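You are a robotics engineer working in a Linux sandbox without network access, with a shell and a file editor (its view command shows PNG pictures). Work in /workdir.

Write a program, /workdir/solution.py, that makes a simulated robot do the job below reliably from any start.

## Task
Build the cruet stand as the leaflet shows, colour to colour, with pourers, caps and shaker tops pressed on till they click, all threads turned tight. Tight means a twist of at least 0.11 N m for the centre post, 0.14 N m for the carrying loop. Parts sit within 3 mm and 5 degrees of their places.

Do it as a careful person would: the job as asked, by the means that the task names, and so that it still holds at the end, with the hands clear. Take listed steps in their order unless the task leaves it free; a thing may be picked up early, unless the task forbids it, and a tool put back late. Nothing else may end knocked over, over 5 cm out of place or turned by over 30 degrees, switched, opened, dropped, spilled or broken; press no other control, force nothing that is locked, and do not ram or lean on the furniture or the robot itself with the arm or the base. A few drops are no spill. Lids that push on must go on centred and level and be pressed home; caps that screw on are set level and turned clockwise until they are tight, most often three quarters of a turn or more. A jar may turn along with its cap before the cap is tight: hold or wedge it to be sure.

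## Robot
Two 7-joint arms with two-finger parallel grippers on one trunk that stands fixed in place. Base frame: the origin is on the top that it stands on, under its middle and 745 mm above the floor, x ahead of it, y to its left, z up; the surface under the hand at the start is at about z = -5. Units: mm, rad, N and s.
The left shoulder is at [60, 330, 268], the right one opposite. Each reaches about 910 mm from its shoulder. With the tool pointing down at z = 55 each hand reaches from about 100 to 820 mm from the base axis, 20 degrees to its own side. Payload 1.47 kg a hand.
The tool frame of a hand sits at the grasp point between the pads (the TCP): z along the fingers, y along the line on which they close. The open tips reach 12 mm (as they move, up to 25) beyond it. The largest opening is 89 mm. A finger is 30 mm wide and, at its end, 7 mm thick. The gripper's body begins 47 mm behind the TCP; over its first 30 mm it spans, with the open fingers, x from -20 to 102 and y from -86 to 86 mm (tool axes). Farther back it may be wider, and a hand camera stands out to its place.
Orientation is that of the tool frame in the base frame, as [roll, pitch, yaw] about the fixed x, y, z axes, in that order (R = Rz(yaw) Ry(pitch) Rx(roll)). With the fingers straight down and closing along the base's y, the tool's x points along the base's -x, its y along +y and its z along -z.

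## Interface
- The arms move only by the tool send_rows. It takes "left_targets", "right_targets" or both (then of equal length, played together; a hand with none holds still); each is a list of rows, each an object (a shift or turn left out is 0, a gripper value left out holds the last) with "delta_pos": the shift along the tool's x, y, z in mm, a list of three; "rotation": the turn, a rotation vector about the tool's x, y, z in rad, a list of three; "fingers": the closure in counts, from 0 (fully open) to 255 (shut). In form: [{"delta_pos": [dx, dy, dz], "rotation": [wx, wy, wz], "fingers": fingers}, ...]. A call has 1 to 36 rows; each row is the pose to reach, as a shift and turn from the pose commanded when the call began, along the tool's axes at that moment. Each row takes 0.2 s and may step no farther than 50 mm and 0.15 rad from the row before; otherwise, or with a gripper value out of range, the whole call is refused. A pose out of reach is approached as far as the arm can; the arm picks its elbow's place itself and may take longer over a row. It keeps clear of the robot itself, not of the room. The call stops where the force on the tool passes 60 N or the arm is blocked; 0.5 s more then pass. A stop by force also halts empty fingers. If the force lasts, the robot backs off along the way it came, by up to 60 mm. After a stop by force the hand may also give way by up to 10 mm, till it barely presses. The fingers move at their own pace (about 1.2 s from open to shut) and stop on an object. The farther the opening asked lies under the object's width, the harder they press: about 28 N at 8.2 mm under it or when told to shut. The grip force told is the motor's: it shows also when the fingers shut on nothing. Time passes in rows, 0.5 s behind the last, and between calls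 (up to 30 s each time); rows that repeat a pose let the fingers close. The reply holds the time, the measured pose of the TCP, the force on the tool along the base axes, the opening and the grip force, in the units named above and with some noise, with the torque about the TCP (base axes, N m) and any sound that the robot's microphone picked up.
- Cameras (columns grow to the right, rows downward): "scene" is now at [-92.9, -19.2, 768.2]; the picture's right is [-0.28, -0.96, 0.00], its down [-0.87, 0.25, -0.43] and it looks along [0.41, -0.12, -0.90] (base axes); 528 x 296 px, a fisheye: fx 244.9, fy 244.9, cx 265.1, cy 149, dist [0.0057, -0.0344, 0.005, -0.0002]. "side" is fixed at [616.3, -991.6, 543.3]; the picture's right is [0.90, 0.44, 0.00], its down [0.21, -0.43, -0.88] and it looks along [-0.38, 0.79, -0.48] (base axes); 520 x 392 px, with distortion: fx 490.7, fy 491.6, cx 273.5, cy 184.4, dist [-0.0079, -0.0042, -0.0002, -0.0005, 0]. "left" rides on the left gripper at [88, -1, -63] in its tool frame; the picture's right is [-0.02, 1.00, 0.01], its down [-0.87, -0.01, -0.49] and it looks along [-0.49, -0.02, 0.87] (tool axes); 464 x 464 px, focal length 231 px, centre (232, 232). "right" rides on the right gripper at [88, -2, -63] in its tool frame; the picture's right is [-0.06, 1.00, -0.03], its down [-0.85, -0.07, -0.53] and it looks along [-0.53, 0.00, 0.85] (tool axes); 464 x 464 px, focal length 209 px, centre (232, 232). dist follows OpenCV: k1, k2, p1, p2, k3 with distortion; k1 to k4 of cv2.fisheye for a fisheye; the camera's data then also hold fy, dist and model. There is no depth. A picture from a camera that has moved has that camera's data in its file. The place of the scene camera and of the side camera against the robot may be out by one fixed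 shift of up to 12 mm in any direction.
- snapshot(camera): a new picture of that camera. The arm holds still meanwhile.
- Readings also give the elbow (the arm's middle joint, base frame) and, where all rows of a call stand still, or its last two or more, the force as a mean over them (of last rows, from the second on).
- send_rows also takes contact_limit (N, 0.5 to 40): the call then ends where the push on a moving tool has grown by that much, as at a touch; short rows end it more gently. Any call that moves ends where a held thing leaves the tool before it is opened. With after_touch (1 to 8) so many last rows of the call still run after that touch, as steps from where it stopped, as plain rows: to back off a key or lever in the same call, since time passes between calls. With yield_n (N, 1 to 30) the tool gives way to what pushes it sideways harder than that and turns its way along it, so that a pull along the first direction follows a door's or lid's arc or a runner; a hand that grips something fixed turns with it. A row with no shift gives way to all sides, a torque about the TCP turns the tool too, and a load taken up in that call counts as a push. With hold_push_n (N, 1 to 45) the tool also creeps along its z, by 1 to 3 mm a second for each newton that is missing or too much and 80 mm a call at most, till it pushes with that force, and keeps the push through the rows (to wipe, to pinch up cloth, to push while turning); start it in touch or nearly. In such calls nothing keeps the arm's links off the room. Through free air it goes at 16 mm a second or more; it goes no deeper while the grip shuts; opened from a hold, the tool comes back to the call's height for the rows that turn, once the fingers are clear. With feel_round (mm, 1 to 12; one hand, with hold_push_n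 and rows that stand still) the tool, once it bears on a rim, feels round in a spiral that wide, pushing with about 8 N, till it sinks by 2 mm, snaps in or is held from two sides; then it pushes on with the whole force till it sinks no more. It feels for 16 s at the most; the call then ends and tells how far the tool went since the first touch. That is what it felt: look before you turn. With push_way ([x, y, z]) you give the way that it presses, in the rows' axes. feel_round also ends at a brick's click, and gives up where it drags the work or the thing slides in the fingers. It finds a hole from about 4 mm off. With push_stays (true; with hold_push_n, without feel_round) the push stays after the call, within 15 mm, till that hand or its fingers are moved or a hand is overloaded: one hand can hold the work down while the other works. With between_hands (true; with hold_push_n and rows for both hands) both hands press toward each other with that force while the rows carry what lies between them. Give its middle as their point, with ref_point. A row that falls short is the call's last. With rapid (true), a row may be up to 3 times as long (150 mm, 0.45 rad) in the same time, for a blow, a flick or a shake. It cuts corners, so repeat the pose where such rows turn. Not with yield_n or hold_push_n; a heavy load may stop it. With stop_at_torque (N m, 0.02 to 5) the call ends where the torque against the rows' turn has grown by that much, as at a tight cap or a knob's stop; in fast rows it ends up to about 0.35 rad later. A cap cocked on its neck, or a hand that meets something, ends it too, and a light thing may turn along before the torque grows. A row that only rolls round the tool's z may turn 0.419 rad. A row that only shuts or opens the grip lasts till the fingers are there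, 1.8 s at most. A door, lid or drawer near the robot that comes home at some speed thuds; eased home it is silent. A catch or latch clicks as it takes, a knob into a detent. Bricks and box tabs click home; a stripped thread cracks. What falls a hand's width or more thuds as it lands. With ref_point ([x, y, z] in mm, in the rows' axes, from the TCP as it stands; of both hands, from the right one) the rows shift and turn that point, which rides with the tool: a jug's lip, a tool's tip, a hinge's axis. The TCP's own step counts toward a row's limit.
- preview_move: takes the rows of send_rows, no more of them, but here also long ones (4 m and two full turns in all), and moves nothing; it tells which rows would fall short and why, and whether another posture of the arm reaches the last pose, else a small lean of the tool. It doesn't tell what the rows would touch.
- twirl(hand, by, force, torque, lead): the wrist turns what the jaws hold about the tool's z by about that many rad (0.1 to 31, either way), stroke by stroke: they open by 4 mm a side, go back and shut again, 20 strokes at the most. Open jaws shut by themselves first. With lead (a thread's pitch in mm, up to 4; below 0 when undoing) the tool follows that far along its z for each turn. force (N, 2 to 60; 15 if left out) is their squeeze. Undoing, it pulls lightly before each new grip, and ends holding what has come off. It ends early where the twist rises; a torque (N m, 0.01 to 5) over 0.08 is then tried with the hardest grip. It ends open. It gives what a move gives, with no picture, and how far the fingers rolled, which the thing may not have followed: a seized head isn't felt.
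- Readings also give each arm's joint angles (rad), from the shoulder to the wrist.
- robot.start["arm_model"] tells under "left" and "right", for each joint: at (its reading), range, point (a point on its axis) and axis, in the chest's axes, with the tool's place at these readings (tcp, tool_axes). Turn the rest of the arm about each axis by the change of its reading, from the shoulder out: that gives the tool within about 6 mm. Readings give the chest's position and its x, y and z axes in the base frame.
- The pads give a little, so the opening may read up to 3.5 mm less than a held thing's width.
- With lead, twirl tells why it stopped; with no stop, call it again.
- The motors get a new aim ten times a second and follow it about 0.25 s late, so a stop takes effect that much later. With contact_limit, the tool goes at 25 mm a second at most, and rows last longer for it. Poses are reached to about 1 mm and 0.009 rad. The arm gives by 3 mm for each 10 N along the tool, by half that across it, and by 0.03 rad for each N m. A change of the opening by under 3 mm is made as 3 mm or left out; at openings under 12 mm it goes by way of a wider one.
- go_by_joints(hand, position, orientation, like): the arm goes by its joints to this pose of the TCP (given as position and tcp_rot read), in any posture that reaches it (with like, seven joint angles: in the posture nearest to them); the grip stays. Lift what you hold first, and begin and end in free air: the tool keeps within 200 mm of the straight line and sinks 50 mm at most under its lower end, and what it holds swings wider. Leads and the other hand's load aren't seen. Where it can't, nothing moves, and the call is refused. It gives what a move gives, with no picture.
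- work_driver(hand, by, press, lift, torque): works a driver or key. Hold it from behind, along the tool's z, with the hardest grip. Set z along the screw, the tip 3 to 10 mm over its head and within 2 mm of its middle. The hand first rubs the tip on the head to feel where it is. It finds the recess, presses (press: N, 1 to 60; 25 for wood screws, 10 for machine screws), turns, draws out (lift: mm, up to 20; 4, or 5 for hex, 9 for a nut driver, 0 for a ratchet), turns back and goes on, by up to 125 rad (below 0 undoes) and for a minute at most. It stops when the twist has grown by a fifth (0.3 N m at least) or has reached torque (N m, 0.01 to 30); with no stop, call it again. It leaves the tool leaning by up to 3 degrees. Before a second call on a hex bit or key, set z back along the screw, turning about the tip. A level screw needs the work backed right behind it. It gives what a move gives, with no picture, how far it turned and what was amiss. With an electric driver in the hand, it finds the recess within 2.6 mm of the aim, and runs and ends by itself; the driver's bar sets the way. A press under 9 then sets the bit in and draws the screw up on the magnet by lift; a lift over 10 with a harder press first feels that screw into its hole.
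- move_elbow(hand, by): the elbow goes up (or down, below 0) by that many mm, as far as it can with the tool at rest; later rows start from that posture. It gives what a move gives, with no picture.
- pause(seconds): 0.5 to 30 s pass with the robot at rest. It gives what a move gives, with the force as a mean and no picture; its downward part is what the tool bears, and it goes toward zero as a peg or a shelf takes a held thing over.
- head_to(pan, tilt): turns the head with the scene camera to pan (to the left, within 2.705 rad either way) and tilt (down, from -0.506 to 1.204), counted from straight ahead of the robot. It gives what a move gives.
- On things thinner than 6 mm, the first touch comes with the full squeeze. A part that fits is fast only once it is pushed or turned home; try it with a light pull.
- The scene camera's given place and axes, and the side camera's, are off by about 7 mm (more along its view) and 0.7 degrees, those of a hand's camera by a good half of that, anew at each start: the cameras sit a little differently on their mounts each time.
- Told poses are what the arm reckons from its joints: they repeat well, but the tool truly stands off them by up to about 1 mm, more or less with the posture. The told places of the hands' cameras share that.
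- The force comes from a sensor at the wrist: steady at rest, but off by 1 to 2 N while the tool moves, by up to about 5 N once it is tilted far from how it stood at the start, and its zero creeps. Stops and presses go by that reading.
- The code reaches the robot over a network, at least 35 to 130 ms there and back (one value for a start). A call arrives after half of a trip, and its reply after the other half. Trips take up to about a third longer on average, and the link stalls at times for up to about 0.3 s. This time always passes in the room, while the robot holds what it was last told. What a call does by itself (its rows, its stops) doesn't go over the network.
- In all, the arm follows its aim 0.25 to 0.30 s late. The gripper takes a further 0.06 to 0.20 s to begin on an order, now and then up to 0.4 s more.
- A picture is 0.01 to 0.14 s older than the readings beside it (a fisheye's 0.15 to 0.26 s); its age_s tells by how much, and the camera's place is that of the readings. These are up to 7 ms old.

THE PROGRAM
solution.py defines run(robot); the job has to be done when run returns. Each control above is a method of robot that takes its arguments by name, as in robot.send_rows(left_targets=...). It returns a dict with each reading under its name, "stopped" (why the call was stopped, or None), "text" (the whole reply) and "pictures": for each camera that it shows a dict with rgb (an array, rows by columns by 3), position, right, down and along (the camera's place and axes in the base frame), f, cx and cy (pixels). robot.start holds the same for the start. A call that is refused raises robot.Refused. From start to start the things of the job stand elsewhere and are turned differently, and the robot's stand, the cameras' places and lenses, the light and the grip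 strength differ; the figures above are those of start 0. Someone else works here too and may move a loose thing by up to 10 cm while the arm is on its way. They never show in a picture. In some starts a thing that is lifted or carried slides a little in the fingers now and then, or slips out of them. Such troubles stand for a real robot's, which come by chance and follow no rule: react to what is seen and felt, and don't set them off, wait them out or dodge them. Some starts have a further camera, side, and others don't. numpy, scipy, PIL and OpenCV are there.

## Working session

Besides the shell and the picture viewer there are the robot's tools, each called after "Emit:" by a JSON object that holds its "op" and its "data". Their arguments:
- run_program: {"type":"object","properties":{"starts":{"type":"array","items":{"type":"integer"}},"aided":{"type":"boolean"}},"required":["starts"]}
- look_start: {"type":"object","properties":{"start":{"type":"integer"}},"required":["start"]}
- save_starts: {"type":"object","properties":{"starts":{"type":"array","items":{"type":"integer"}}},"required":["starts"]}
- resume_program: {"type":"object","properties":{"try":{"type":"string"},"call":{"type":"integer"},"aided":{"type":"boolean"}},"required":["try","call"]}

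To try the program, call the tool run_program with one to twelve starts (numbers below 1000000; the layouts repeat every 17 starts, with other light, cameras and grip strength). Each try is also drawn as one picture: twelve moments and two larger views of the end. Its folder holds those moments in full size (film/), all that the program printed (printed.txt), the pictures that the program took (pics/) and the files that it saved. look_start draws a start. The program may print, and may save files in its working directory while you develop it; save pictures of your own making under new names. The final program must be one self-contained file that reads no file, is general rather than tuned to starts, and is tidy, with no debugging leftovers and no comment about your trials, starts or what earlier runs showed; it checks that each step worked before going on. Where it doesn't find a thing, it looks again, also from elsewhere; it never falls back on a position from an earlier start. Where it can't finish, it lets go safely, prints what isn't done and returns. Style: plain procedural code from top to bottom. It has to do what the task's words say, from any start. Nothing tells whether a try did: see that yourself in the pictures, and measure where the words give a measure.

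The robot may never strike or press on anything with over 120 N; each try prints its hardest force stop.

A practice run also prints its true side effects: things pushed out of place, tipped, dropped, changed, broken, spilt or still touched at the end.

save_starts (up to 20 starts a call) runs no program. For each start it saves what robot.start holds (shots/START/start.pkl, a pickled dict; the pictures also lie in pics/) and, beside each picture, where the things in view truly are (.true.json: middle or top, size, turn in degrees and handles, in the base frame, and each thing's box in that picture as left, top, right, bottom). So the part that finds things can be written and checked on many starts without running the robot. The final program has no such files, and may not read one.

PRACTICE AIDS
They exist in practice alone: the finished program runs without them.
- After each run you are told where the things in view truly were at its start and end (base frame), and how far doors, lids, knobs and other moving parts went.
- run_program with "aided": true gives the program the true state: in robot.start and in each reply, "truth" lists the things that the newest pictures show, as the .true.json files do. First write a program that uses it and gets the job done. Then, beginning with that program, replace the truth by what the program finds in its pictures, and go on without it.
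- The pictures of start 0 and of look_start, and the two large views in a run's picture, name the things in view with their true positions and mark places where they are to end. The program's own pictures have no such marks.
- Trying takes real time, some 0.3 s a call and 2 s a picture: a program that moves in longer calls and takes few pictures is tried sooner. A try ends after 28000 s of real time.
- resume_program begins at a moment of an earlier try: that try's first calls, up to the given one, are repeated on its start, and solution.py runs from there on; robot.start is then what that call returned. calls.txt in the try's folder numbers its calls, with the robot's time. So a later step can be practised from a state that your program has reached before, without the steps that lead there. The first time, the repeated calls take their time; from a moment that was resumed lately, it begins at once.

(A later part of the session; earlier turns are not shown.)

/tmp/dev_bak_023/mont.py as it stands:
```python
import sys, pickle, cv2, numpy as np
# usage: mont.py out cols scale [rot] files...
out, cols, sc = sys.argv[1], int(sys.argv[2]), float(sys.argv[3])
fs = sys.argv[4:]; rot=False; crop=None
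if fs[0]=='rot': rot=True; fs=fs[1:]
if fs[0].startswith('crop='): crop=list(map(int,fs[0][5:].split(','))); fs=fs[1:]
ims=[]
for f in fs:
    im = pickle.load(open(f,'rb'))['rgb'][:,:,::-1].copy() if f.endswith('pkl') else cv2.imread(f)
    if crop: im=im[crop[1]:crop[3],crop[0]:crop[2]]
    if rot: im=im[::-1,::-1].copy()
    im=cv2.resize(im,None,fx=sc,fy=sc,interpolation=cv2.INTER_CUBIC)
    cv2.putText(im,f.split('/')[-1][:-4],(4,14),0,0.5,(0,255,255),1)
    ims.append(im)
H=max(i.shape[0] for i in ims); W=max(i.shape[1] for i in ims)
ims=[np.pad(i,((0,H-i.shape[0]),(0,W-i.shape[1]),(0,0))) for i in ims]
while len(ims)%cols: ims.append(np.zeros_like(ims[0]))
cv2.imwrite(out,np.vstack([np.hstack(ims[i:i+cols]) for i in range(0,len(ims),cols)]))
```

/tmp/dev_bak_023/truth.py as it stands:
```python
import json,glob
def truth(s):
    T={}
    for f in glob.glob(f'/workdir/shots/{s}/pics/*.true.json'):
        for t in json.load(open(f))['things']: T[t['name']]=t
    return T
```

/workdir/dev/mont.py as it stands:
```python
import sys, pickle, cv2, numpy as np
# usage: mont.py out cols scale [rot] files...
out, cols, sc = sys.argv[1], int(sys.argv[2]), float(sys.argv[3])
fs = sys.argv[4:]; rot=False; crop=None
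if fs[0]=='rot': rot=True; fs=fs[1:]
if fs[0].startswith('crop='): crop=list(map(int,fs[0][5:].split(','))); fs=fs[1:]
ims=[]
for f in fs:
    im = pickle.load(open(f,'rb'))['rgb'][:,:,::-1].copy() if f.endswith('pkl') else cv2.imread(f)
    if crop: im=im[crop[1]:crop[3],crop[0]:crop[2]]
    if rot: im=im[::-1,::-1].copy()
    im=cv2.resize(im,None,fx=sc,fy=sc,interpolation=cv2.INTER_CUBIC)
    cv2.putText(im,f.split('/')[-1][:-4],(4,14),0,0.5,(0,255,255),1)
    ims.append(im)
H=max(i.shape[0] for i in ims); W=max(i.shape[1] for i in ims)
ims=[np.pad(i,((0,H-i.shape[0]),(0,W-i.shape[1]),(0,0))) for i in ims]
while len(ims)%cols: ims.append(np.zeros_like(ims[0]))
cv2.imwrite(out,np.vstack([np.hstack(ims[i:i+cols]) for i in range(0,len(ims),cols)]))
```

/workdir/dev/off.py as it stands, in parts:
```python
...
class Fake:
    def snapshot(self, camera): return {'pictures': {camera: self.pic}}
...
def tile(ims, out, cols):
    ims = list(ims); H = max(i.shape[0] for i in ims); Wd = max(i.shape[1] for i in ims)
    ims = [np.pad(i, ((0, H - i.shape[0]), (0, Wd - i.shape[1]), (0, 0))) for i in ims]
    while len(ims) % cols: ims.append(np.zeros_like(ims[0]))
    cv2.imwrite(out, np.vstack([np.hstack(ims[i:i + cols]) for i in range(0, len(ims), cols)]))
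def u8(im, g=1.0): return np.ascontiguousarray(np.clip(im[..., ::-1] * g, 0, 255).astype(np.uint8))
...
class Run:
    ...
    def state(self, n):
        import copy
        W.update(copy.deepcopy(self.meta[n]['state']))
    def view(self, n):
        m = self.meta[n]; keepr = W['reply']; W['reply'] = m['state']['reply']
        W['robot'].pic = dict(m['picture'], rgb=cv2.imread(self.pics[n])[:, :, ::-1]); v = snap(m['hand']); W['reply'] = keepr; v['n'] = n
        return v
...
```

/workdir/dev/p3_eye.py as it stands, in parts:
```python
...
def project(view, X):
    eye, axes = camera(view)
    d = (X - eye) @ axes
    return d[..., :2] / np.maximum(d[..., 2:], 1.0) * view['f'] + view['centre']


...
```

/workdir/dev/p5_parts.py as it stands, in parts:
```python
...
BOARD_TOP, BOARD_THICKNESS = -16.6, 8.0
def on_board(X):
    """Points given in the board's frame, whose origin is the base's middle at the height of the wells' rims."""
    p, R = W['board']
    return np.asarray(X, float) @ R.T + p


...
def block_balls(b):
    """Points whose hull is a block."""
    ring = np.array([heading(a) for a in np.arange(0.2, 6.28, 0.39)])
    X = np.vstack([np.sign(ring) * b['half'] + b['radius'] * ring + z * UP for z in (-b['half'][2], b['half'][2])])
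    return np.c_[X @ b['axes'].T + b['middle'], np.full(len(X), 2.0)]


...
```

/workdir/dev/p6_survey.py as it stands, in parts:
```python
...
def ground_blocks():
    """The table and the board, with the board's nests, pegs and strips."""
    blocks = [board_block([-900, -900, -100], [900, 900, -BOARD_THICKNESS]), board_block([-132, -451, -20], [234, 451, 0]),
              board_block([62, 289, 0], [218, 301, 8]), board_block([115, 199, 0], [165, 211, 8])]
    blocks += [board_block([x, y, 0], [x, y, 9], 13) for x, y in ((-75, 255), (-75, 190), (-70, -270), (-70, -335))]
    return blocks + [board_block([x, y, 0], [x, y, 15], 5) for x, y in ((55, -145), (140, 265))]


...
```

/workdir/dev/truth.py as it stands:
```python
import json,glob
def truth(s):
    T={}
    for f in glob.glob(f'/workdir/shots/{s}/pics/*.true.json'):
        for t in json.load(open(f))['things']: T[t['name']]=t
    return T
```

View /tmp/m.png

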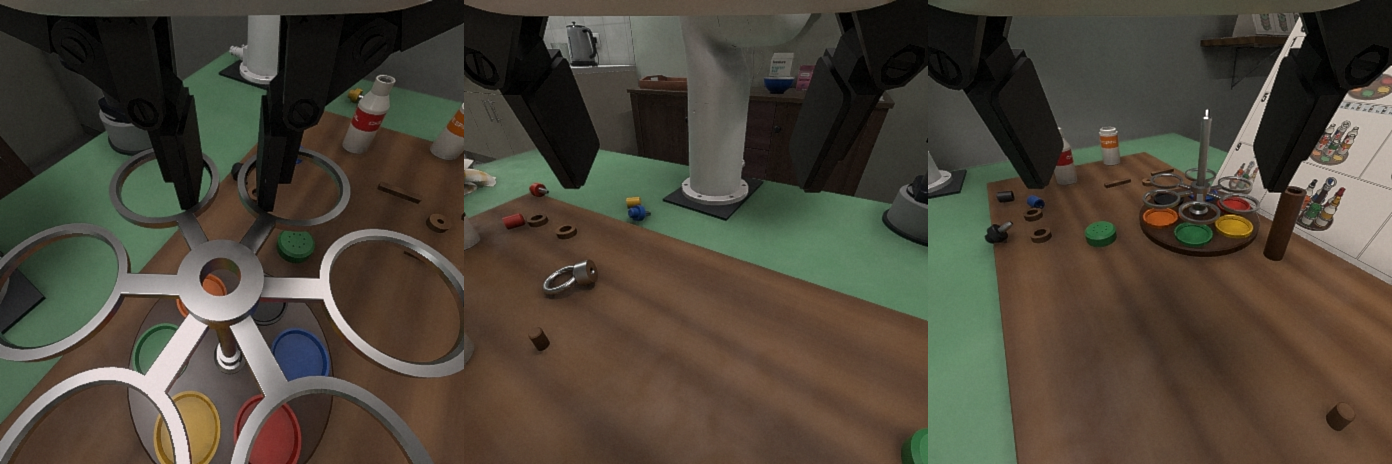

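```bash
cd /workdir/dev; cat > d14.py <<'E'
from off import *
for d in sys.argv[1:]:
    r=Run(d); last={}
    print(d)
    for n in range(1,len(r.meta)):
        m=r.meta[n]; held=[g['name'] for g in m['state']['held'].values()]
        for t in m['truth'] or []:
            c=np.array(t.get('centre',t.get('top')))
            if t['name'] in last and np.linalg.norm(c-last[t['name']][1])>8 and abs(c[2]-last[t['name']][1][2])<12 and not held:
                print('  ',last[t['name']][0],n,m['state']['reply']['t'],t['name'],last[t['name']][1],c,round(np.linalg.norm(c-last[t['name']][1])))
            last[t['name']]=(n,c)
E
python d14.py 038_start146 038_start145 038_start140 038_start149; sed -n 125,140p ../runs/038_start146/calls.txt
```

```text
038_start146
   37 38 282.3 wooden sleeve [ 509. -188.   48.] [ 520. -161.   48.] 29
   37 38 282.3 soy cruet [ 380. -565.   54.] [ 392. -539.   54.] 29
   37 38 282.3 vinegar cruet [ 565. -589.   54.] [ 577. -562.   54.] 30
   37 38 282.3 chilli cruet [321. 174.  54.] [335. 200.  54.] 30
   37 38 282.3 pepper shaker [ 461. -378.   42.] [ 469. -362.   42.] 18
   37 38 282.3 spice shaker [439. 239.  42.] [450. 260.  42.] 24
   37 38 282.3 centre post [ 340. -194.   87.] [485. -45.  87.] 208
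   37 38 282.3 carrying loop [ 348. -375.   12.] [ 360. -350.   12.] 28
   37 38 282.3 black pourer [215.   3.  15.] [218.  38.  18.] 35
   37 38 282.3 black spout cap [208. 122.  12.] [224. 164.  12.] 45
   37 38 282.3 blue pourer [ 243. -451.   15.] [ 207. -385.    6.] 76
   37 38 282.3 blue spout cap [257.  92.  12.] [268. 116.  12.] 26
   37 38 282.3 red pourer [ 245. -604.   15.] [ 253. -585.   15.] 21
   37 38 282.3 red spout cap [ 311. -563.   12.] [ 330. -522.   12.] 45
   94 95 789.5 sesame cruet [ 668. -427.   15.] [241. -88.  23.] 545
   140 141 1111.5 blue spout cap [268. 116.  12.] [488. 193.  12.] 233
   218 219 1701.5 blue pourer [ 207. -385.    6.] [ 355. -227.   15.] 217
038_start145
   30 31 228.6 black pourer [ 121. -567.   17.] [  22. -563.    9.] 99
   126 127 899.9 black pourer [  22. -563.    9.] [469. -39.  17.] 689
038_start140
038_start149
   53 54 377.0 carrying loop [488. 372.  16.] [495. 380.   8.] 13
   57 58 410.2 carrying loop [495. 380.   8.] [ 345. -132.    8.] 534
   132 133 1022.6 blue pourer [171. 453.  12.] [432.   0.  14.] 523
   177 178 1298.9 red spout cap [ 33. 567.   1.] [381.   6.   9.] 660
125 247.2 s snapshot
126 249.9 s go_by_joints
127 249.9 s snapshot
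128 252.4 s send_rows
129 255.6 s go_by_joints
130 255.7 s snapshot
131 257.9 s send_rows
132 259.3 s send_rows
133 261.4 s send_rows
134 261.4 s snapshot
135 263.1 s go_by_joints
136 264.2 s go_by_joints
137 264.2 s snapshot
138 265.1 s send_rows
139 272.7 s send_rows
140 273.8 s send_rows
```

```bash
cd /workdir/dev; ls ../runs/038_start146/film; cat > d15.py <<'E'
from off import *
r=Run('038_start146')
ims=[]
for n in (33,35,38,39):
    r.state(n); v=r.view(n); im=u8(v['rgb'],1.6)
    for b in ground_blocks()[1:]:
        X=block_balls(b)[:,:3]
        if b['half'][0]>100:
            X=on_board([[x,y,BOARD_TOP] for x in (-132,234) for y in np.arange(-451,452,15)]+[[x,y,BOARD_TOP] for y in (-451,451) for x in np.arange(-132,234,15)])
        for q in project(v,X): cv2.circle(im,tuple(np.round(q).astype(int)),1,(0,255,255),-1)
    ims.append(im[::-1,::-1])
tile(ims,'/tmp/m.png',2)
print(r.meta[37]['truth']); print(r.meta[38]['truth'])
E
python d15.py; python mont.py /tmp/m2.png 2 1 ../runs/038_start146/film/03* ../runs/038_start146/film/04*
```

```text
00_0s.png
01_58s.png
02_142s.png
03_218s.png
04_346s.png
05_529s.png
06_812s.png
07_1086s.png
08_1396s.png
09_1642s.png
10_2018s.png
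11_2468s.png
[{'name': 'ring plate', 'centre': [341.0, -194.0, 178.0], 'size': [171.0, 153.0, 12.0], 'yaw': 34.0, 'tilt': 0, 'foot_top_z': [172.0, 185.0]}, {'name': 'wooden sleeve', 'centre': [509.0, -188.0, 48.0], 'size': [24.0, 23.0, 89.0], 'yaw': -56.0, 'tilt': 0, 'foot_top_z': [3.0, 92.0]}, {'name': 'soy cruet', 'centre': [380.0, -565.0, 54.0], 'size': [40.0, 40.0, 102.0], 'yaw': -11.0, 'tilt': 0, 'foot_top_z': [3.0, 105.0]}, {'name': 'vinegar cruet', 'centre': [565.0, -589.0, 54.0], 'size': [40.0, 40.0, 102.0], 'yaw': 141.0, 'tilt': 0, 'foot_top_z': [3.0, 105.0]}, {'name': 'chilli cruet', 'centre': [321.0, 174.0, 54.0], 'size': [40.0, 40.0, 102.0], 'yaw': -93.0, 'tilt': 0, 'foot_top_z': [3.0, 105.0]}, {'name': 'sesame cruet', 'centre': [668.0, -427.0, 15.0], 'size': [40.0, 40.0, 102.0], 'yaw': -82.0, 'tilt': 90, 'foot_top_z': [-13.0, 42.0]}, {'name': 'pepper shaker', 'centre': [461.0, -378.0, 42.0], 'size': [40.0, 40.0, 78.0], 'yaw': 100.0, 'tilt': 0, 'foot_top_z': [3.0, 81.0]}, {'name': 'spice shaker', 'centre': [439.0, 239.0, 42.0], 'size': [40.0, 40.0, 78.0], 'yaw': 138.0, 'tilt': 0, 'foot_top_z': [3.0, 81.0]}, {'name': 'centre post', 'centre': [340.0, -194.0, 87.0], 'size': [28.0, 27.0, 143.0], 'yaw': 56.0, 'tilt': 0, 'foot_top_z': [15.0, 158.0]}, {'name': 'carrying loop', 'centre': [348.0, -375.0, 12.0], 'size': [45.0, 26.0, 57.0], 'yaw': 39.0, 'tilt': 104, 'foot_top_z': [-7.0, 31.0]}, {'name': 'black pourer', 'centre': [215.0, 3.0, 15.0], 'size': [25.0, 25.0, 39.0], 'yaw': -125.0, 'tilt': 90, 'foot_top_z': [0.0, 30.0]}, {'name': 'black spout cap', 'centre': [208.0, 122.0, 12.0], 'size': [19.0, 19.0, 23.0], 'yaw': -101.0, 'tilt': 90, 'foot_top_z': [0.0, 24.0]}, {'name': 'blue pourer', 'centre': [243.0, -451.0, 15.0], 'size': [25.0, 25.0, 39.0], 'yaw': 42.0, 'tilt':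 90, 'foot_top_z': [0.0, 30.0]}, {'name': 'blue spout cap', 'centre': [257.0, 92.0, 12.0], 'size': [19.0, 19.0, 23.0], 'yaw': -159.0, 'tilt': 90, 'foot_top_z': [0.0, 24.0]}, {'name': 'red pourer', 'centre': [245.0, -604.0, 15.0], 'size': [25.0, 25.0, 39.0], 'yaw': 8.0, 'tilt': 90, 'foot_top_z': [0.0, 30.0]}, {'name': 'red spout cap', 'centre': [311.0, -563.0, 12.0], 'size': [19.0, 19.0, 23.0], 'yaw': -115.0, 'tilt': 90, 'foot_top_z': [0.0, 24.0]}]
[{'name': 'ring plate', 'centre': [485.0, -45.0, 55.0], 'size': [171.0, 153.0, 12.0], 'yaw': 54.0, 'tilt': 0, 'foot_top_z': [49.0, 61.0]}, {'name': 'wooden sleeve', 'centre': [520.0, -161.0, 48.0], 'size': [24.0, 23.0, 89.0], 'yaw': -54.0, 'tilt': 0, 'foot_top_z': [3.0, 92.0]}, {'name': 'soy cruet', 'centre': [392.0, -539.0, 54.0], 'size': [40.0, 40.0, 102.0], 'yaw': -12.0, 'tilt': 0, 'foot_top_z': [3.0, 105.0]}, {'name': 'vinegar cruet', 'centre': [577.0, -562.0, 54.0], 'size': [40.0, 40.0, 102.0], 'yaw': 141.0, 'tilt': 0, 'foot_top_z': [3.0, 105.0]}, {'name': 'chilli cruet', 'centre': [335.0, 200.0, 54.0], 'size': [40.0, 40.0, 102.0], 'yaw': -95.0, 'tilt': 0, 'foot_top_z': [3.0, 105.0]}, {'name': 'sesame cruet', 'centre': [668.0, -427.0, 15.0], 'size': [40.0, 40.0, 102.0], 'yaw': -82.0, 'tilt': 90, 'foot_top_z': [-13.0, 42.0]}, {'name': 'pepper shaker', 'centre': [469.0, -362.0, 42.0], 'size': [40.0, 40.0, 78.0], 'yaw': 99.0, 'tilt': 0, 'foot_top_z': [3.0, 81.0]}, {'name': 'spice shaker', 'centre': [450.0, 260.0, 42.0], 'size': [40.0, 40.0, 78.0], 'yaw': 139.0, 'tilt': 0, 'foot_top_z': [3.0, 81.0]}, {'name': 'centre post', 'centre': [485.0, -45.0, 87.0], 'size': [28.0, 27.0, 143.0], 'yaw': 71.0, 'tilt': 0, 'foot_top_z': [15.0, 158.0]}, {'name': 'carrying loop', 'centre': [360.0, -350.0, 12.0], 'size': [45.0, 26.0, 57.0], 'yaw':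 40.0, 'tilt': 103, 'foot_top_z': [-9.0, 33.0]}, {'name': 'black pourer', 'centre': [218.0, 38.0, 18.0], 'size': [25.0, 25.0, 39.0], 'yaw': -161.0, 'tilt': 61, 'foot_top_z': [-4.0, 40.0]}, {'name': 'black spout cap', 'centre': [224.0, 164.0, 12.0], 'size': [19.0, 19.0, 23.0], 'yaw': 78.0, 'tilt': 88, 'foot_top_z': [-1.0, 25.0]}, {'name': 'blue pourer', 'centre': [207.0, -385.0, 6.0], 'size': [25.0, 25.0, 39.0], 'yaw': -167.0, 'tilt': 116, 'foot_top_z': [-15.0, 28.0]}, {'name': 'blue spout cap', 'centre': [268.0, 116.0, 12.0], 'size': [19.0, 19.0, 23.0], 'yaw': -150.0, 'tilt': 88, 'foot_top_z': [-1.0, 25.0]}, {'name': 'red pourer', 'centre': [253.0, -585.0, 15.0], 'size': [25.0, 25.0, 39.0], 'yaw': 9.0, 'tilt': 90, 'foot_top_z': [0.0, 30.0]}, {'name': 'red spout cap', 'centre': [330.0, -522.0, 12.0], 'size': [19.0, 19.0, 23.0], 'yaw': 64.0, 'tilt': 88, 'foot_top_z': [-1.0, 25.0]}]
```

View /tmp/m.png

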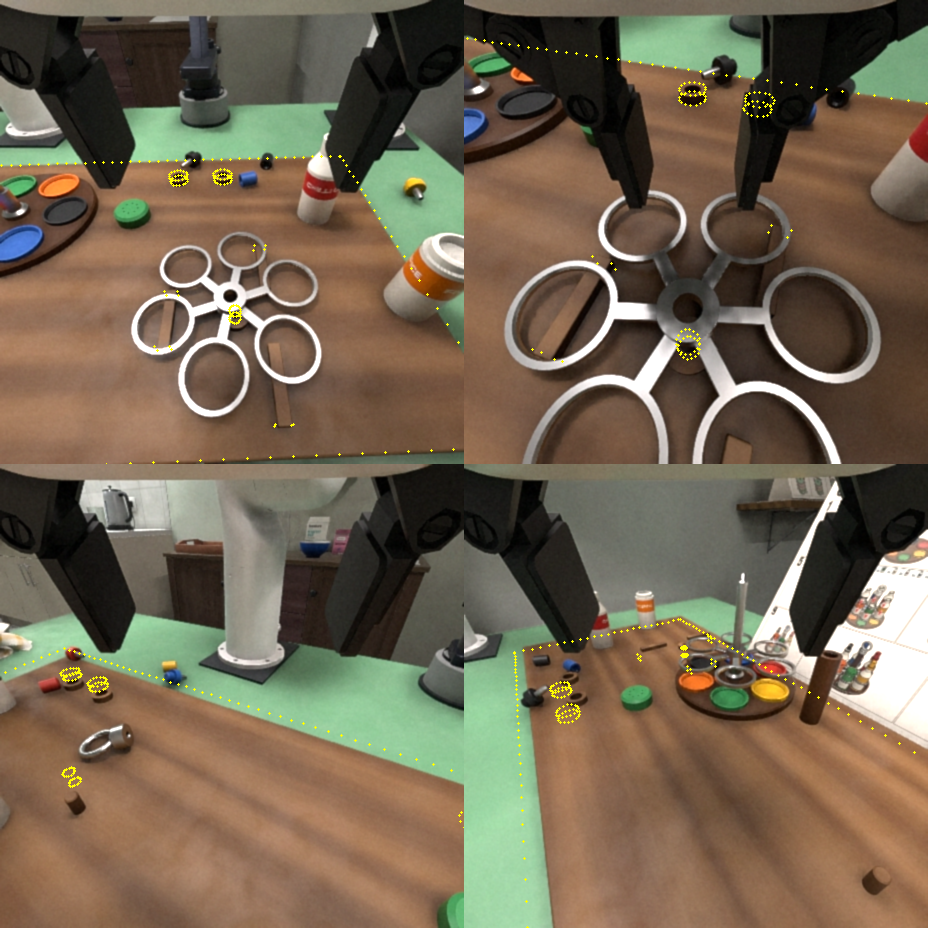

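View /tmp/m2.png

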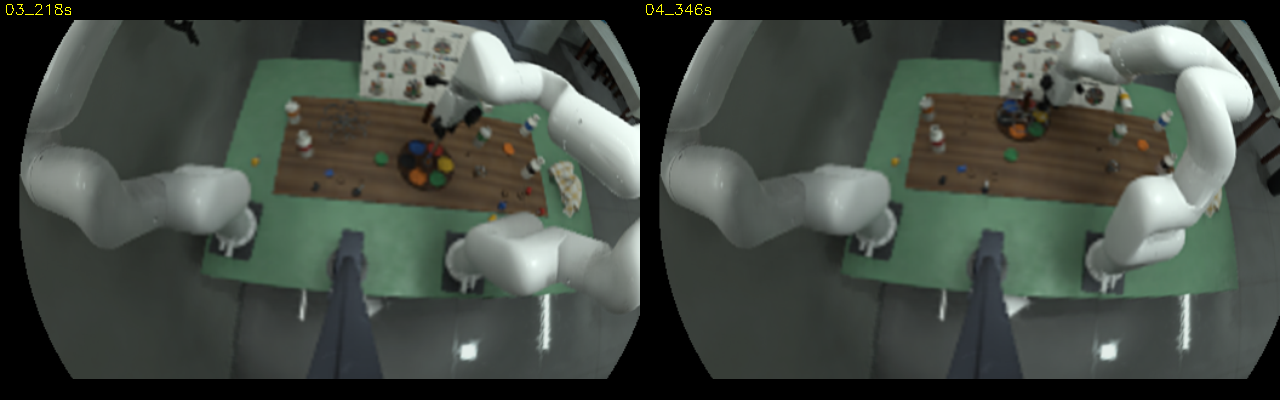

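```bash
cd /workdir; cp solution.py /tmp/sol038.py; sed -n 138,147p runs/038_start146/calls.txt; cat > solution.py <<'E'
import numpy as np
def show(r, tag):
    print(tag, [(t['name'], t['centre'], t['tilt'], t['yaw']) for t in r['truth'] if 'plate' in t['name'] or 'post' in t['name']])
def run(robot):
    print(robot.start['text'])
    show(robot.snapshot(camera='left'), 'a')
    show(robot.snapshot(camera='scene'), 'b')
    r = robot.go_by_joints(hand='left', position=[463.71, 76.89, 171.35], orientation=[-3.14, 0.15, 0.0], like=[0.46, 0.18, 0.07, 1.97, 0.07, 1.12, 0.5])
    print(r['t'], r['left_position'])
    show(robot.snapshot(camera='scene'), 'c')
E
```

```text
138 265.1 s send_rows
139 272.7 s send_rows
140 273.8 s send_rows
141 275.0 s send_rows
142 275.8 s send_rows
143 276.8 s send_rows
144 278.8 s go_by_joints
145 280.7 s go_by_joints
146 282.3 s send_rows
147 282.4 s snapshot
```

Emit:
{"op": "resume_program", "data": {"try": "038_start146", "call": 143, "aided": true}}

```text
start 146: the program ran to its end; ended at 279 s after 4 calls; force stops 0; side effects: none; picture: runs/039_start146/film.png
truly, at the start (base frame, mm): ring plate middle [449.0, 75.0, 17.0], turned 111.0 degrees; wooden sleeve middle [508.0, -188.0, 48.0], turned -56.0 degrees; soy cruet middle [380.0, -565.0, 54.0], turned -11.0 degrees; vinegar cruet middle [564.0, -589.0, 54.0], turned 141.0 degrees; chilli cruet middle [321.0, 174.0, 54.0], turned -93.0 degrees; sesame cruet middle [668.0, -427.0, 15.0], turned -82.0 degrees; pepper shaker middle [461.0, -378.0, 42.0], turned 100.0 degrees; spice shaker middle [439.0, 239.0, 42.0], turned 138.0 degrees; centre post middle [384.0, -31.0, 74.0], turned 97.0 degrees; carrying loop middle [348.0, -375.0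, 12.0], turned 39.0 degrees; black pourer middle [216.0, 5.0, 15.0], turned 156.0 degrees; black spout cap middle [208.0, 124.0, 12.0], turned -179.0 degrees; blue pourer middle [241.0, -453.0, 15.0], turned 80.0 degrees; blue spout cap middle [260.0, 93.0, 12.0], turned 129.0 degrees; red pourer middle [242.0, -605.0, 15.0], turned -34.0 degrees; red spout cap middle [312.0, -561.0, 12.0], turned 162.0 degrees
truly, at the end (base frame, mm): ring plate middle [501.0, -46.0, 55.0], turned 91.0 degrees; wooden sleeve middle [560.0, -130.0, 15.0], turned -45.0 degrees; soy cruet middle [391.0, -545.0, 54.0], turned -11.0 degrees; vinegar cruet middle [574.0, -569.0, 54.0], turned 142.0 degrees; chilli cruet middle [331.0, 192.0, 54.0], turned -94.0 degrees; sesame cruet middle [668.0, -427.0, 15.0], turned -82.0 degrees; pepper shaker middle [471.0, -361.0, 42.0], turned 101.0 degrees; spice shaker middle [449.0, 258.0, 42.0], turned 139.0 degrees; centre post middle [501.0, -46.0, 87.0], turned 75.0 degrees; carrying loop middle [360.0, -350.0, 12.0], turned 39.0 degrees; black pourer middle [216.0, 43.0, 18.0], turned 164.0 degrees; black spout cap middle [221.0, 155.0, 12.0], turned 78.0 degrees; blue pourer middle [249.0, -435.0, 15.0], turned -136.0 degrees; blue spout cap middle [262.0, 111.0, 12.0], turned -154.0 degrees; red pourer middle [252.0, -579.0, 14.0], turned 74.0 degrees; red spout cap middle [317.0, -549.0, 12.0], turned -116.0 degrees
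t: 276.8
left_position: [311.3, -151.3, 110.3]
left_tcp_rot: [3.136, 0.002, -0.979]
left_contact_force: [0.0, 0.6, -0.6]
left_wrist_torque: [-0.06, 0.01, 0.0]
left_width: 37.7
left_grip_force: 0.1
left_joint angles: [0.894, 0.384, 0.213, 1.902, -0.096, 0.866, 0.175]
left_elbow: [149.9, 200.1, 520.0]
right_position: [291.1, -487.8, 449.7]
right_tcp_rot: [3.138, 0.002, -0.15]
right_contact_force: [-0.3, 0.1, -0.1]
right_wrist_torque: [-0.03, -0.03, -0.03]
right_width: 88.8
right_grip_force: 0.1
right_joint angles: [-0.253, -0.583, -0.199, 1.906, -0.117, 1.808, -0.298]
right_elbow: [-56.9, -310.1, 541.0]
left joints allow a turn about the tool's z of: [3.84, -3.491]
chest position: [0.1, -0.1, 268.1]
chest axes: [[1.0, 0.0, 0.0], [0.0, 1.0, 0.0], [0.0, 0.0, 1.0]]
head pan, tilt: [0.15, 1.201]
a [('ring plate', [340.0, -195.0, 95.0], 1, 34.0), ('centre post', [340.0, -194.0, 87.0], 0, 56.0)]
b [('ring plate', [341.0, -195.0, 95.0], 1, 34.0), ('centre post', [340.0, -194.0, 87.0], 0, 56.0)]
278.8 [463.7, 77.3, 170.8]
c [('ring plate', [501.0, -46.0, 55.0], 0, 91.0), ('centre post', [501.0, -46.0, 87.0], 0, 75.0)]
```

```bash
cd /workdir; cat > solution.py <<'E'
import numpy as np
def show(robot, r, tag):
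    s = robot.snapshot(camera='left')
    print(tag, r['left_width'], r['left_contact_force'], r['left_position'], [(t['centre'], t['tilt'], t['yaw']) for t in s['truth'] if 'plate' in t['name']], r['stopped'])
def run(robot):
    show(robot, robot.start, 'start')
    show(robot, robot.pause(seconds=3), 'pause')
    for w in (41, 45, 50):
        show(robot, robot.send_rows(left_targets=[dict(fingers=int(round(255*(1-w/89))))]), w)
E
```

```text
(no output)
```

Emit:
{"op": "resume_program", "data": {"try": "038_start146", "call": 143, "aided": true}}

```text
start 146: the program ran to its end; ended at 284 s after 9 calls; force stops 0; side effects: none; picture: runs/040_start146/film.png
truly, at the start (base frame, mm): ring plate middle [449.0, 75.0, 17.0], turned 111.0 degrees; wooden sleeve middle [508.0, -188.0, 48.0], turned -56.0 degrees; soy cruet middle [380.0, -565.0, 54.0], turned -11.0 degrees; vinegar cruet middle [564.0, -589.0, 54.0], turned 141.0 degrees; chilli cruet middle [321.0, 174.0, 54.0], turned -93.0 degrees; sesame cruet middle [668.0, -427.0, 15.0], turned -82.0 degrees; pepper shaker middle [461.0, -378.0, 42.0], turned 100.0 degrees; spice shaker middle [439.0, 239.0, 42.0], turned 138.0 degrees; centre post middle [384.0, -31.0, 74.0], turned 97.0 degrees; carrying loop middle [348.0, -375.0, 12.0], turned 39.0 degrees; black pourer middle [216.0, 5.0, 15.0], turned 156.0 degrees; black spout cap middle [208.0, 124.0, 12.0], turned -179.0 degrees; blue pourer middle [241.0, -453.0, 15.0], turned 80.0 degrees; blue spout cap middle [260.0, 93.0, 12.0], turned 129.0 degrees; red pourer middle [242.0, -605.0, 15.0], turned -34.0 degrees; red spout cap middle [312.0, -561.0, 12.0], turned 162.0 degrees
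truly, at the end (base frame, mm): ring plate middle [341.0, -195.0, 55.0], turned 34.0 degrees; wooden sleeve middle [509.0, -188.0, 48.0], turned -56.0 degrees; soy cruet middle [380.0, -565.0, 54.0], turned -11.0 degrees; vinegar cruet middle [565.0, -589.0, 54.0], turned 141.0 degrees; chilli cruet middle [321.0, 174.0, 54.0], turned -93.0 degrees; sesame cruet middle [668.0, -427.0, 15.0], turned -82.0 degrees; pepper shaker middle [461.0, -378.0, 42.0], turned 100.0 degrees; spice shaker middle [439.0, 239.0, 42.0], turned 138.0 degrees; centre post middle [340.0, -194.0, 87.0], turned 56.0 degrees; carrying loop middle [348.0, -375.0, 12.0], turned 39.0 degrees; black pourer middle [215.0, 3.0, 15.0], turned -125.0 degrees; black spout cap middle [208.0, 122.0, 12.0], turned -101.0 degrees; blue pourer middle [243.0, -451.0, 15.0], turned 42.0 degrees; blue spout cap middle [257.0, 92.0, 12.0], turned -159.0 degrees; red pourer middle [245.0, -604.0, 15.0], turned 8.0 degrees; red spout cap middle [311.0, -563.0, 12.0], turned -115.0 degrees
start 37.7 [0.0, 0.6, -0.6] [311.3, -151.3, 110.3] [([340.0, -195.0, 95.0], 1, 34.0)] None
pause 37.7 [-0.3, 0.1, -0.6] [311.6, -151.4, 110.2] [([341.0, -195.0, 95.0], 1, 34.0)] None
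41 40.3 [-0.1, 0.2, 0.0] [311.6, -151.4, 110.2] [([341.0, -195.0, 55.0], 0, 34.0)] None
45 45.6 [-0.3, 0.0, 0.2] [311.5, -151.4, 110.1] [([341.0, -195.0, 55.0], 0, 34.0)] None
50 49.7 [-0.2, 0.0, -0.1] [311.5, -151.4, 110.1] [([341.0, -195.0, 55.0], 0, 34.0)] None
```

```bash
cd /workdir; cat > solution.py <<'E'
import numpy as np
def show(robot, r, tag):
    s = robot.snapshot(camera='left')
    print(tag, r['left_width'], r['left_contact_force'], r['left_position'], [(t['centre'], t['tilt'], t['yaw']) for t in s['truth'] if 'plate' in t['name']], r['stopped'])
def run(robot):
    show(robot, robot.start, 'start')
    for w in (37.2, 34, 37.2):
        show(robot, robot.send_rows(left_targets=[dict(fingers=int(round(255*(1-w/89))))]), w)
E
```

```text
(no output)
```

Emit:
{"op": "resume_program", "data": {"try": "038_start146", "call": 143, "aided": true}}

```text
start 146: the program ran to its end; ended at 281 s after 7 calls; force stops 0; side effects: none; picture: runs/041_start146/film.png
truly, at the start (base frame, mm): ring plate middle [449.0, 75.0, 17.0], turned 111.0 degrees; wooden sleeve middle [508.0, -188.0, 48.0], turned -56.0 degrees; soy cruet middle [380.0, -565.0, 54.0], turned -11.0 degrees; vinegar cruet middle [564.0, -589.0, 54.0], turned 141.0 degrees; chilli cruet middle [321.0, 174.0, 54.0], turned -93.0 degrees; sesame cruet middle [668.0, -427.0, 15.0], turned -82.0 degrees; pepper shaker middle [461.0, -378.0, 42.0], turned 100.0 degrees; spice shaker middle [439.0, 239.0, 42.0], turned 138.0 degrees; centre post middle [384.0, -31.0, 74.0], turned 97.0 degrees; carrying loop middle [348.0, -375.0, 12.0], turned 39.0 degrees; black pourer middle [216.0, 5.0, 15.0], turned 156.0 degrees; black spout cap middle [208.0, 124.0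, 12.0], turned -179.0 degrees; blue pourer middle [241.0, -453.0, 15.0], turned 80.0 degrees; blue spout cap middle [260.0, 93.0, 12.0], turned 129.0 degrees; red pourer middle [242.0, -605.0, 15.0], turned -34.0 degrees; red spout cap middle [312.0, -561.0, 12.0], turned 162.0 degrees
truly, at the end (base frame, mm): ring plate middle [340.0, -195.0, 55.0], turned 34.0 degrees; wooden sleeve middle [509.0, -188.0, 48.0], turned -56.0 degrees; soy cruet middle [380.0, -565.0, 54.0], turned -11.0 degrees; vinegar cruet middle [565.0, -589.0, 54.0], turned 141.0 degrees; chilli cruet middle [321.0, 174.0, 54.0], turned -93.0 degrees; sesame cruet middle [668.0, -427.0, 15.0], turned -82.0 degrees; pepper shaker middle [461.0, -378.0, 42.0], turned 100.0 degrees; spice shaker middle [439.0, 239.0, 42.0], turned 138.0 degrees; centre post middle [340.0, -194.0, 87.0], turned 56.0 degrees; carrying loop middle [348.0, -375.0, 12.0], turned 39.0 degrees; black pourer middle [215.0, 3.0, 15.0], turned -125.0 degrees; black spout cap middle [208.0, 122.0, 12.0], turned -101.0 degrees; blue pourer middle [243.0, -451.0, 15.0], turned 42.0 degrees; blue spout cap middle [257.0, 92.0, 12.0], turned -159.0 degrees; red pourer middle [245.0, -604.0, 15.0], turned 8.0 degrees; red spout cap middle [311.0, -563.0, 12.0], turned -115.0 degrees
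start 37.7 [0.0, 0.6, -0.6] [311.3, -151.3, 110.3] [([340.0, -195.0, 95.0], 1, 34.0)] None
37.2 37.7 [-0.2, 0.3, -0.8] [311.6, -151.4, 110.2] [([341.0, -195.0, 95.0], 1, 34.0)] None
34 33.1 [-0.1, 0.4, 0.0] [311.5, -151.5, 111.0] [([340.0, -195.0, 55.0], 1, 34.0)] None
37.2 37.2 [-0.4, 0.6, 0.0] [311.7, -151.5, 110.0] [([340.0, -195.0, 55.0], 1, 34.0)] None
```

```bash
cd /workdir/dev; ls ../runs/041_start146/pics; python mont.py /tmp/m.png 2 1.6 rot $(ls ../runs/041_start146/pics/*left.png | tail -n 4 | head -2)
```

```text
172_left.json
172_left.png
174_left.json
174_left.png
176_left.json
176_left.png
178_left.json
178_left.png
```

View /tmp/m.png

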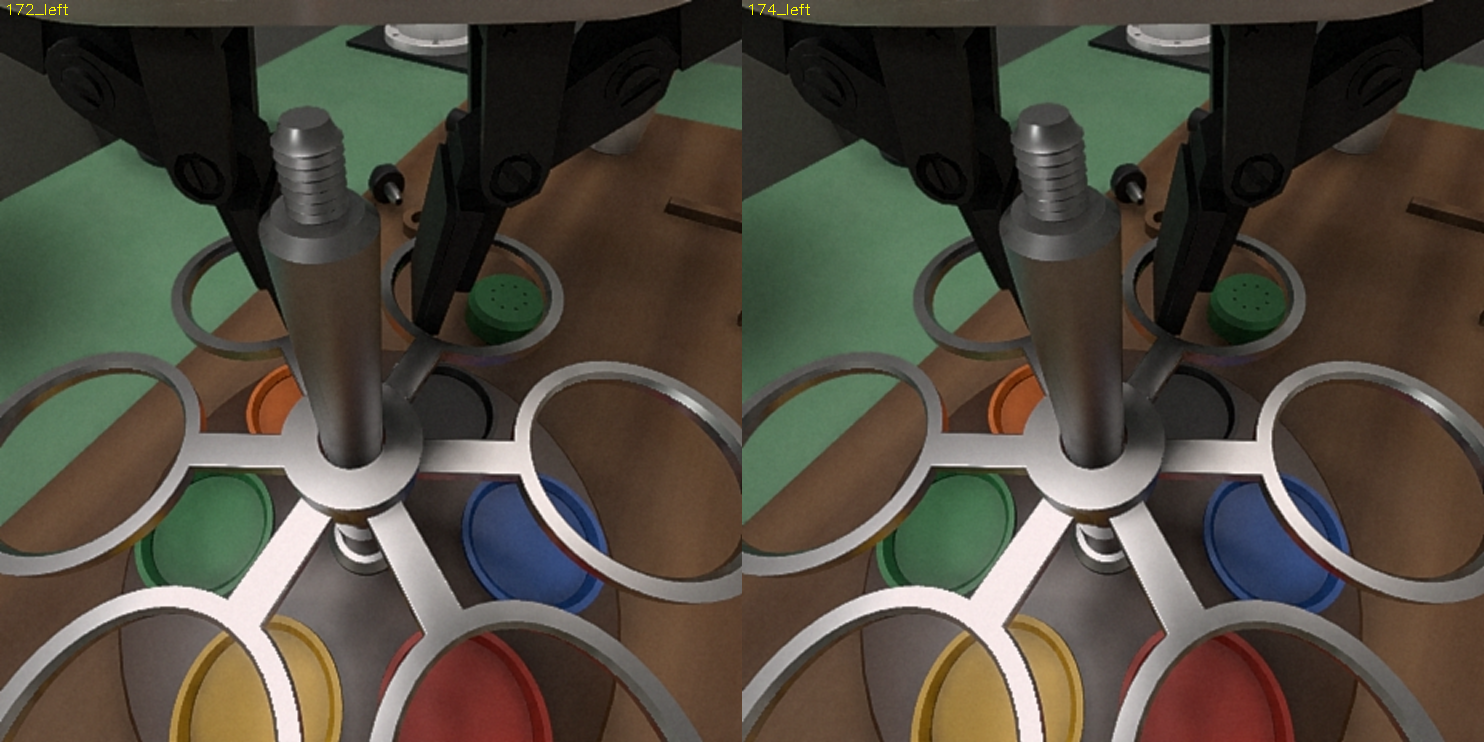

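```bash
cd /workdir; cat > solution.py <<'E'
import numpy as np
def show(robot, r, tag):
    s = robot.snapshot(camera='left')
    print(tag, r['left_width'], r['left_contact_force'], r['left_position'], [(t['centre'], t['tilt'], t['yaw']) for t in s['truth'] if 'plate' in t['name']], r['stopped'])
def run(robot):
    for w in (33, 37.2):
        r = robot.send_rows(left_targets=[dict(fingers=int(round(255*(1-w/89))))]); print(r['t'], r['left_width'])
    show(robot, robot.send_rows(left_targets=[dict(delta_pos=[0,0,-3])]), 'up')
    show(robot, robot.send_rows(left_targets=[dict(delta_pos=[0,0,-17]), dict(delta_pos=[0,0,-35])]), 'up')
E
```

```text
(no output)
```

Emit:
{"op": "resume_program", "data": {"try": "038_start146", "call": 140, "aided": true}}

```text
start 146: the program ran to its end; ended at 278 s after 6 calls; force stops 0; side effects: cruets rings is still touched; picture: runs/042_start146/film.png
truly, at the start (base frame, mm): ring plate middle [449.0, 75.0, 17.0], turned 111.0 degrees; wooden sleeve middle [508.0, -188.0, 48.0], turned -56.0 degrees; soy cruet middle [380.0, -565.0, 54.0], turned -11.0 degrees; vinegar cruet middle [564.0, -589.0, 54.0], turned 141.0 degrees; chilli cruet middle [321.0, 174.0, 54.0], turned -93.0 degrees; sesame cruet middle [668.0, -427.0, 15.0], turned -82.0 degrees; pepper shaker middle [461.0, -378.0, 42.0], turned 100.0 degrees; spice shaker middle [439.0, 239.0, 42.0], turned 138.0 degrees; centre post middle [384.0, -31.0, 74.0], turned 97.0 degrees; carrying loop middle [348.0, -375.0, 12.0], turned 39.0 degrees; black pourer middle [216.0, 5.0, 15.0], turned 156.0 degrees; black spout cap middle [208.0, 124.0, 12.0], turned -179.0 degrees; blue pourer middle [241.0, -453.0, 15.0], turned 80.0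 degrees; blue spout cap middle [260.0, 93.0, 12.0], turned 129.0 degrees; red pourer middle [242.0, -605.0, 15.0], turned -34.0 degrees; red spout cap middle [312.0, -561.0, 12.0], turned 162.0 degrees
truly, at the end (base frame, mm): ring plate middle [341.0, -194.0, 94.0], turned 34.0 degrees; wooden sleeve middle [509.0, -188.0, 48.0], turned -56.0 degrees; soy cruet middle [380.0, -565.0, 54.0], turned -11.0 degrees; vinegar cruet middle [565.0, -589.0, 54.0], turned 141.0 degrees; chilli cruet middle [321.0, 174.0, 54.0], turned -93.0 degrees; sesame cruet middle [668.0, -427.0, 15.0], turned -82.0 degrees; pepper shaker middle [461.0, -378.0, 42.0], turned 100.0 degrees; spice shaker middle [439.0, 239.0, 42.0], turned 138.0 degrees; centre post middle [340.0, -194.0, 87.0], turned 56.0 degrees; carrying loop middle [348.0, -375.0, 12.0], turned 39.0 degrees; black pourer middle [215.0, 3.0, 15.0], turned -125.0 degrees; black spout cap middle [208.0, 122.0, 12.0], turned -101.0 degrees; blue pourer middle [243.0, -451.0, 15.0], turned 42.0 degrees; blue spout cap middle [257.0, 92.0, 12.0], turned -159.0 degrees; red pourer middle [245.0, -604.0, 15.0], turned 8.0 degrees; red spout cap middle [311.0, -563.0, 12.0], turned -115.0 degrees
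275.0 33.1
276.0 37.2
up 37.2 [0.0, 0.3, -0.6] [311.7, -151.0, 75.1] [([341.0, -194.0, 59.0], 1, 34.0)] None
up 37.2 [-0.3, 0.3, -0.8] [311.5, -150.6, 110.1] [([341.0, -194.0, 94.0], 1, 34.0)] None
```

```bash
cd /workdir; cat > solution.py <<'E'
import numpy as np
def show(robot, r, tag):
    s = robot.snapshot(camera='left')
    print(tag, r['left_width'], r['left_contact_force'], r['left_position'], [(t['centre'], t['tilt'], t['yaw']) for t in s['truth'] if 'plate' in t['name']], r['stopped'])
def run(robot):
    for w in (37.2, 41, 45, 49, 53, 33, 37.2):
        r = robot.send_rows(left_targets=[dict(fingers=int(round(255*(1-w/89))))])
        show(robot, robot.send_rows(left_targets=[dict(delta_pos=[0,0,-4])]), w)
        robot.send_rows(left_targets=[dict(delta_pos=[0,0,4])])
E
```

```text
(no output)
```

Emit:
{"op": "resume_program", "data": {"try": "038_start146", "call": 140, "aided": true}}

```text
start 146: the program ran to its end; ended at 294 s after 28 calls; force stops 0; side effects: none; picture: runs/043_start146/film.png
truly, at the start (base frame, mm): ring plate middle [449.0, 75.0, 17.0], turned 111.0 degrees; wooden sleeve middle [508.0, -188.0, 48.0], turned -56.0 degrees; soy cruet middle [380.0, -565.0, 54.0], turned -11.0 degrees; vinegar cruet middle [564.0, -589.0, 54.0], turned 141.0 degrees; chilli cruet middle [321.0, 174.0, 54.0], turned -93.0 degrees; sesame cruet middle [668.0, -427.0, 15.0], turned -82.0 degrees; pepper shaker middle [461.0, -378.0, 42.0], turned 100.0 degrees; spice shaker middle [439.0, 239.0, 42.0], turned 138.0 degrees; centre post middle [384.0, -31.0, 74.0], turned 97.0 degrees; carrying loop middle [348.0, -375.0, 12.0], turned 39.0 degrees; black pourer middle [216.0, 5.0, 15.0], turned 156.0 degrees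; black spout cap middle [208.0, 124.0, 12.0], turned -179.0 degrees; blue pourer middle [241.0, -453.0, 15.0], turned 80.0 degrees; blue spout cap middle [260.0, 93.0, 12.0], turned 129.0 degrees; red pourer middle [242.0, -605.0, 15.0], turned -34.0 degrees; red spout cap middle [312.0, -561.0, 12.0], turned 162.0 degrees
truly, at the end (base frame, mm): ring plate middle [340.0, -194.0, 55.0], turned 34.0 degrees; wooden sleeve middle [509.0, -188.0, 48.0], turned -56.0 degrees; soy cruet middle [380.0, -565.0, 54.0], turned -11.0 degrees; vinegar cruet middle [565.0, -589.0, 54.0], turned 141.0 degrees; chilli cruet middle [321.0, 174.0, 54.0], turned -93.0 degrees; sesame cruet middle [668.0, -427.0, 15.0], turned -82.0 degrees; pepper shaker middle [461.0, -378.0, 42.0], turned 100.0 degrees; spice shaker middle [439.0, 239.0, 42.0], turned 138.0 degrees; centre post middle [340.0, -194.0, 87.0], turned 56.0 degrees; carrying loop middle [348.0, -375.0, 12.0], turned 39.0 degrees; black pourer middle [215.0, 3.0, 15.0], turned -125.0 degrees; black spout cap middle [208.0, 122.0, 12.0], turned -101.0 degrees; blue pourer middle [243.0, -451.0, 15.0], turned 42.0 degrees; blue spout cap middle [257.0, 92.0, 12.0], turned -159.0 degrees; red pourer middle [245.0, -604.0, 15.0], turned 8.0 degrees; red spout cap middle [311.0, -563.0, 12.0], turned -115.0 degrees
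37.2 37.7 [-0.3, 0.4, -0.8] [311.7, -151.1, 76.3] [([341.0, -194.0, 61.0], 1, 34.0)] None
41 40.3 [-0.2, -0.2, -0.1] [311.9, -150.7, 76.6] [([340.0, -194.0, 55.0], 0, 34.0)] None
45 45.6 [-0.3, 0.5, -0.1] [311.7, -150.8, 76.4] [([340.0, -194.0, 55.0], 0, 34.0)] None
49 48.5 [-0.1, 0.0, -0.1] [312.0, -150.9, 76.7] [([340.0, -194.0, 55.0], 0, 34.0)] None
53 53.5 [-0.2, 0.7, 0.0] [311.6, -151.3, 76.7] [([340.0, -194.0, 55.0], 0, 34.0)] None
33 33.6 [0.0, 0.3, -0.3] [312.1, -150.8, 76.8] [([340.0, -194.0, 55.0], 0, 34.0)] None
37.2 37.2 [-0.3, 0.5, -0.3] [312.1, -150.9, 76.5] [([340.0, -194.0, 55.0], 0, 34.0)] None
```

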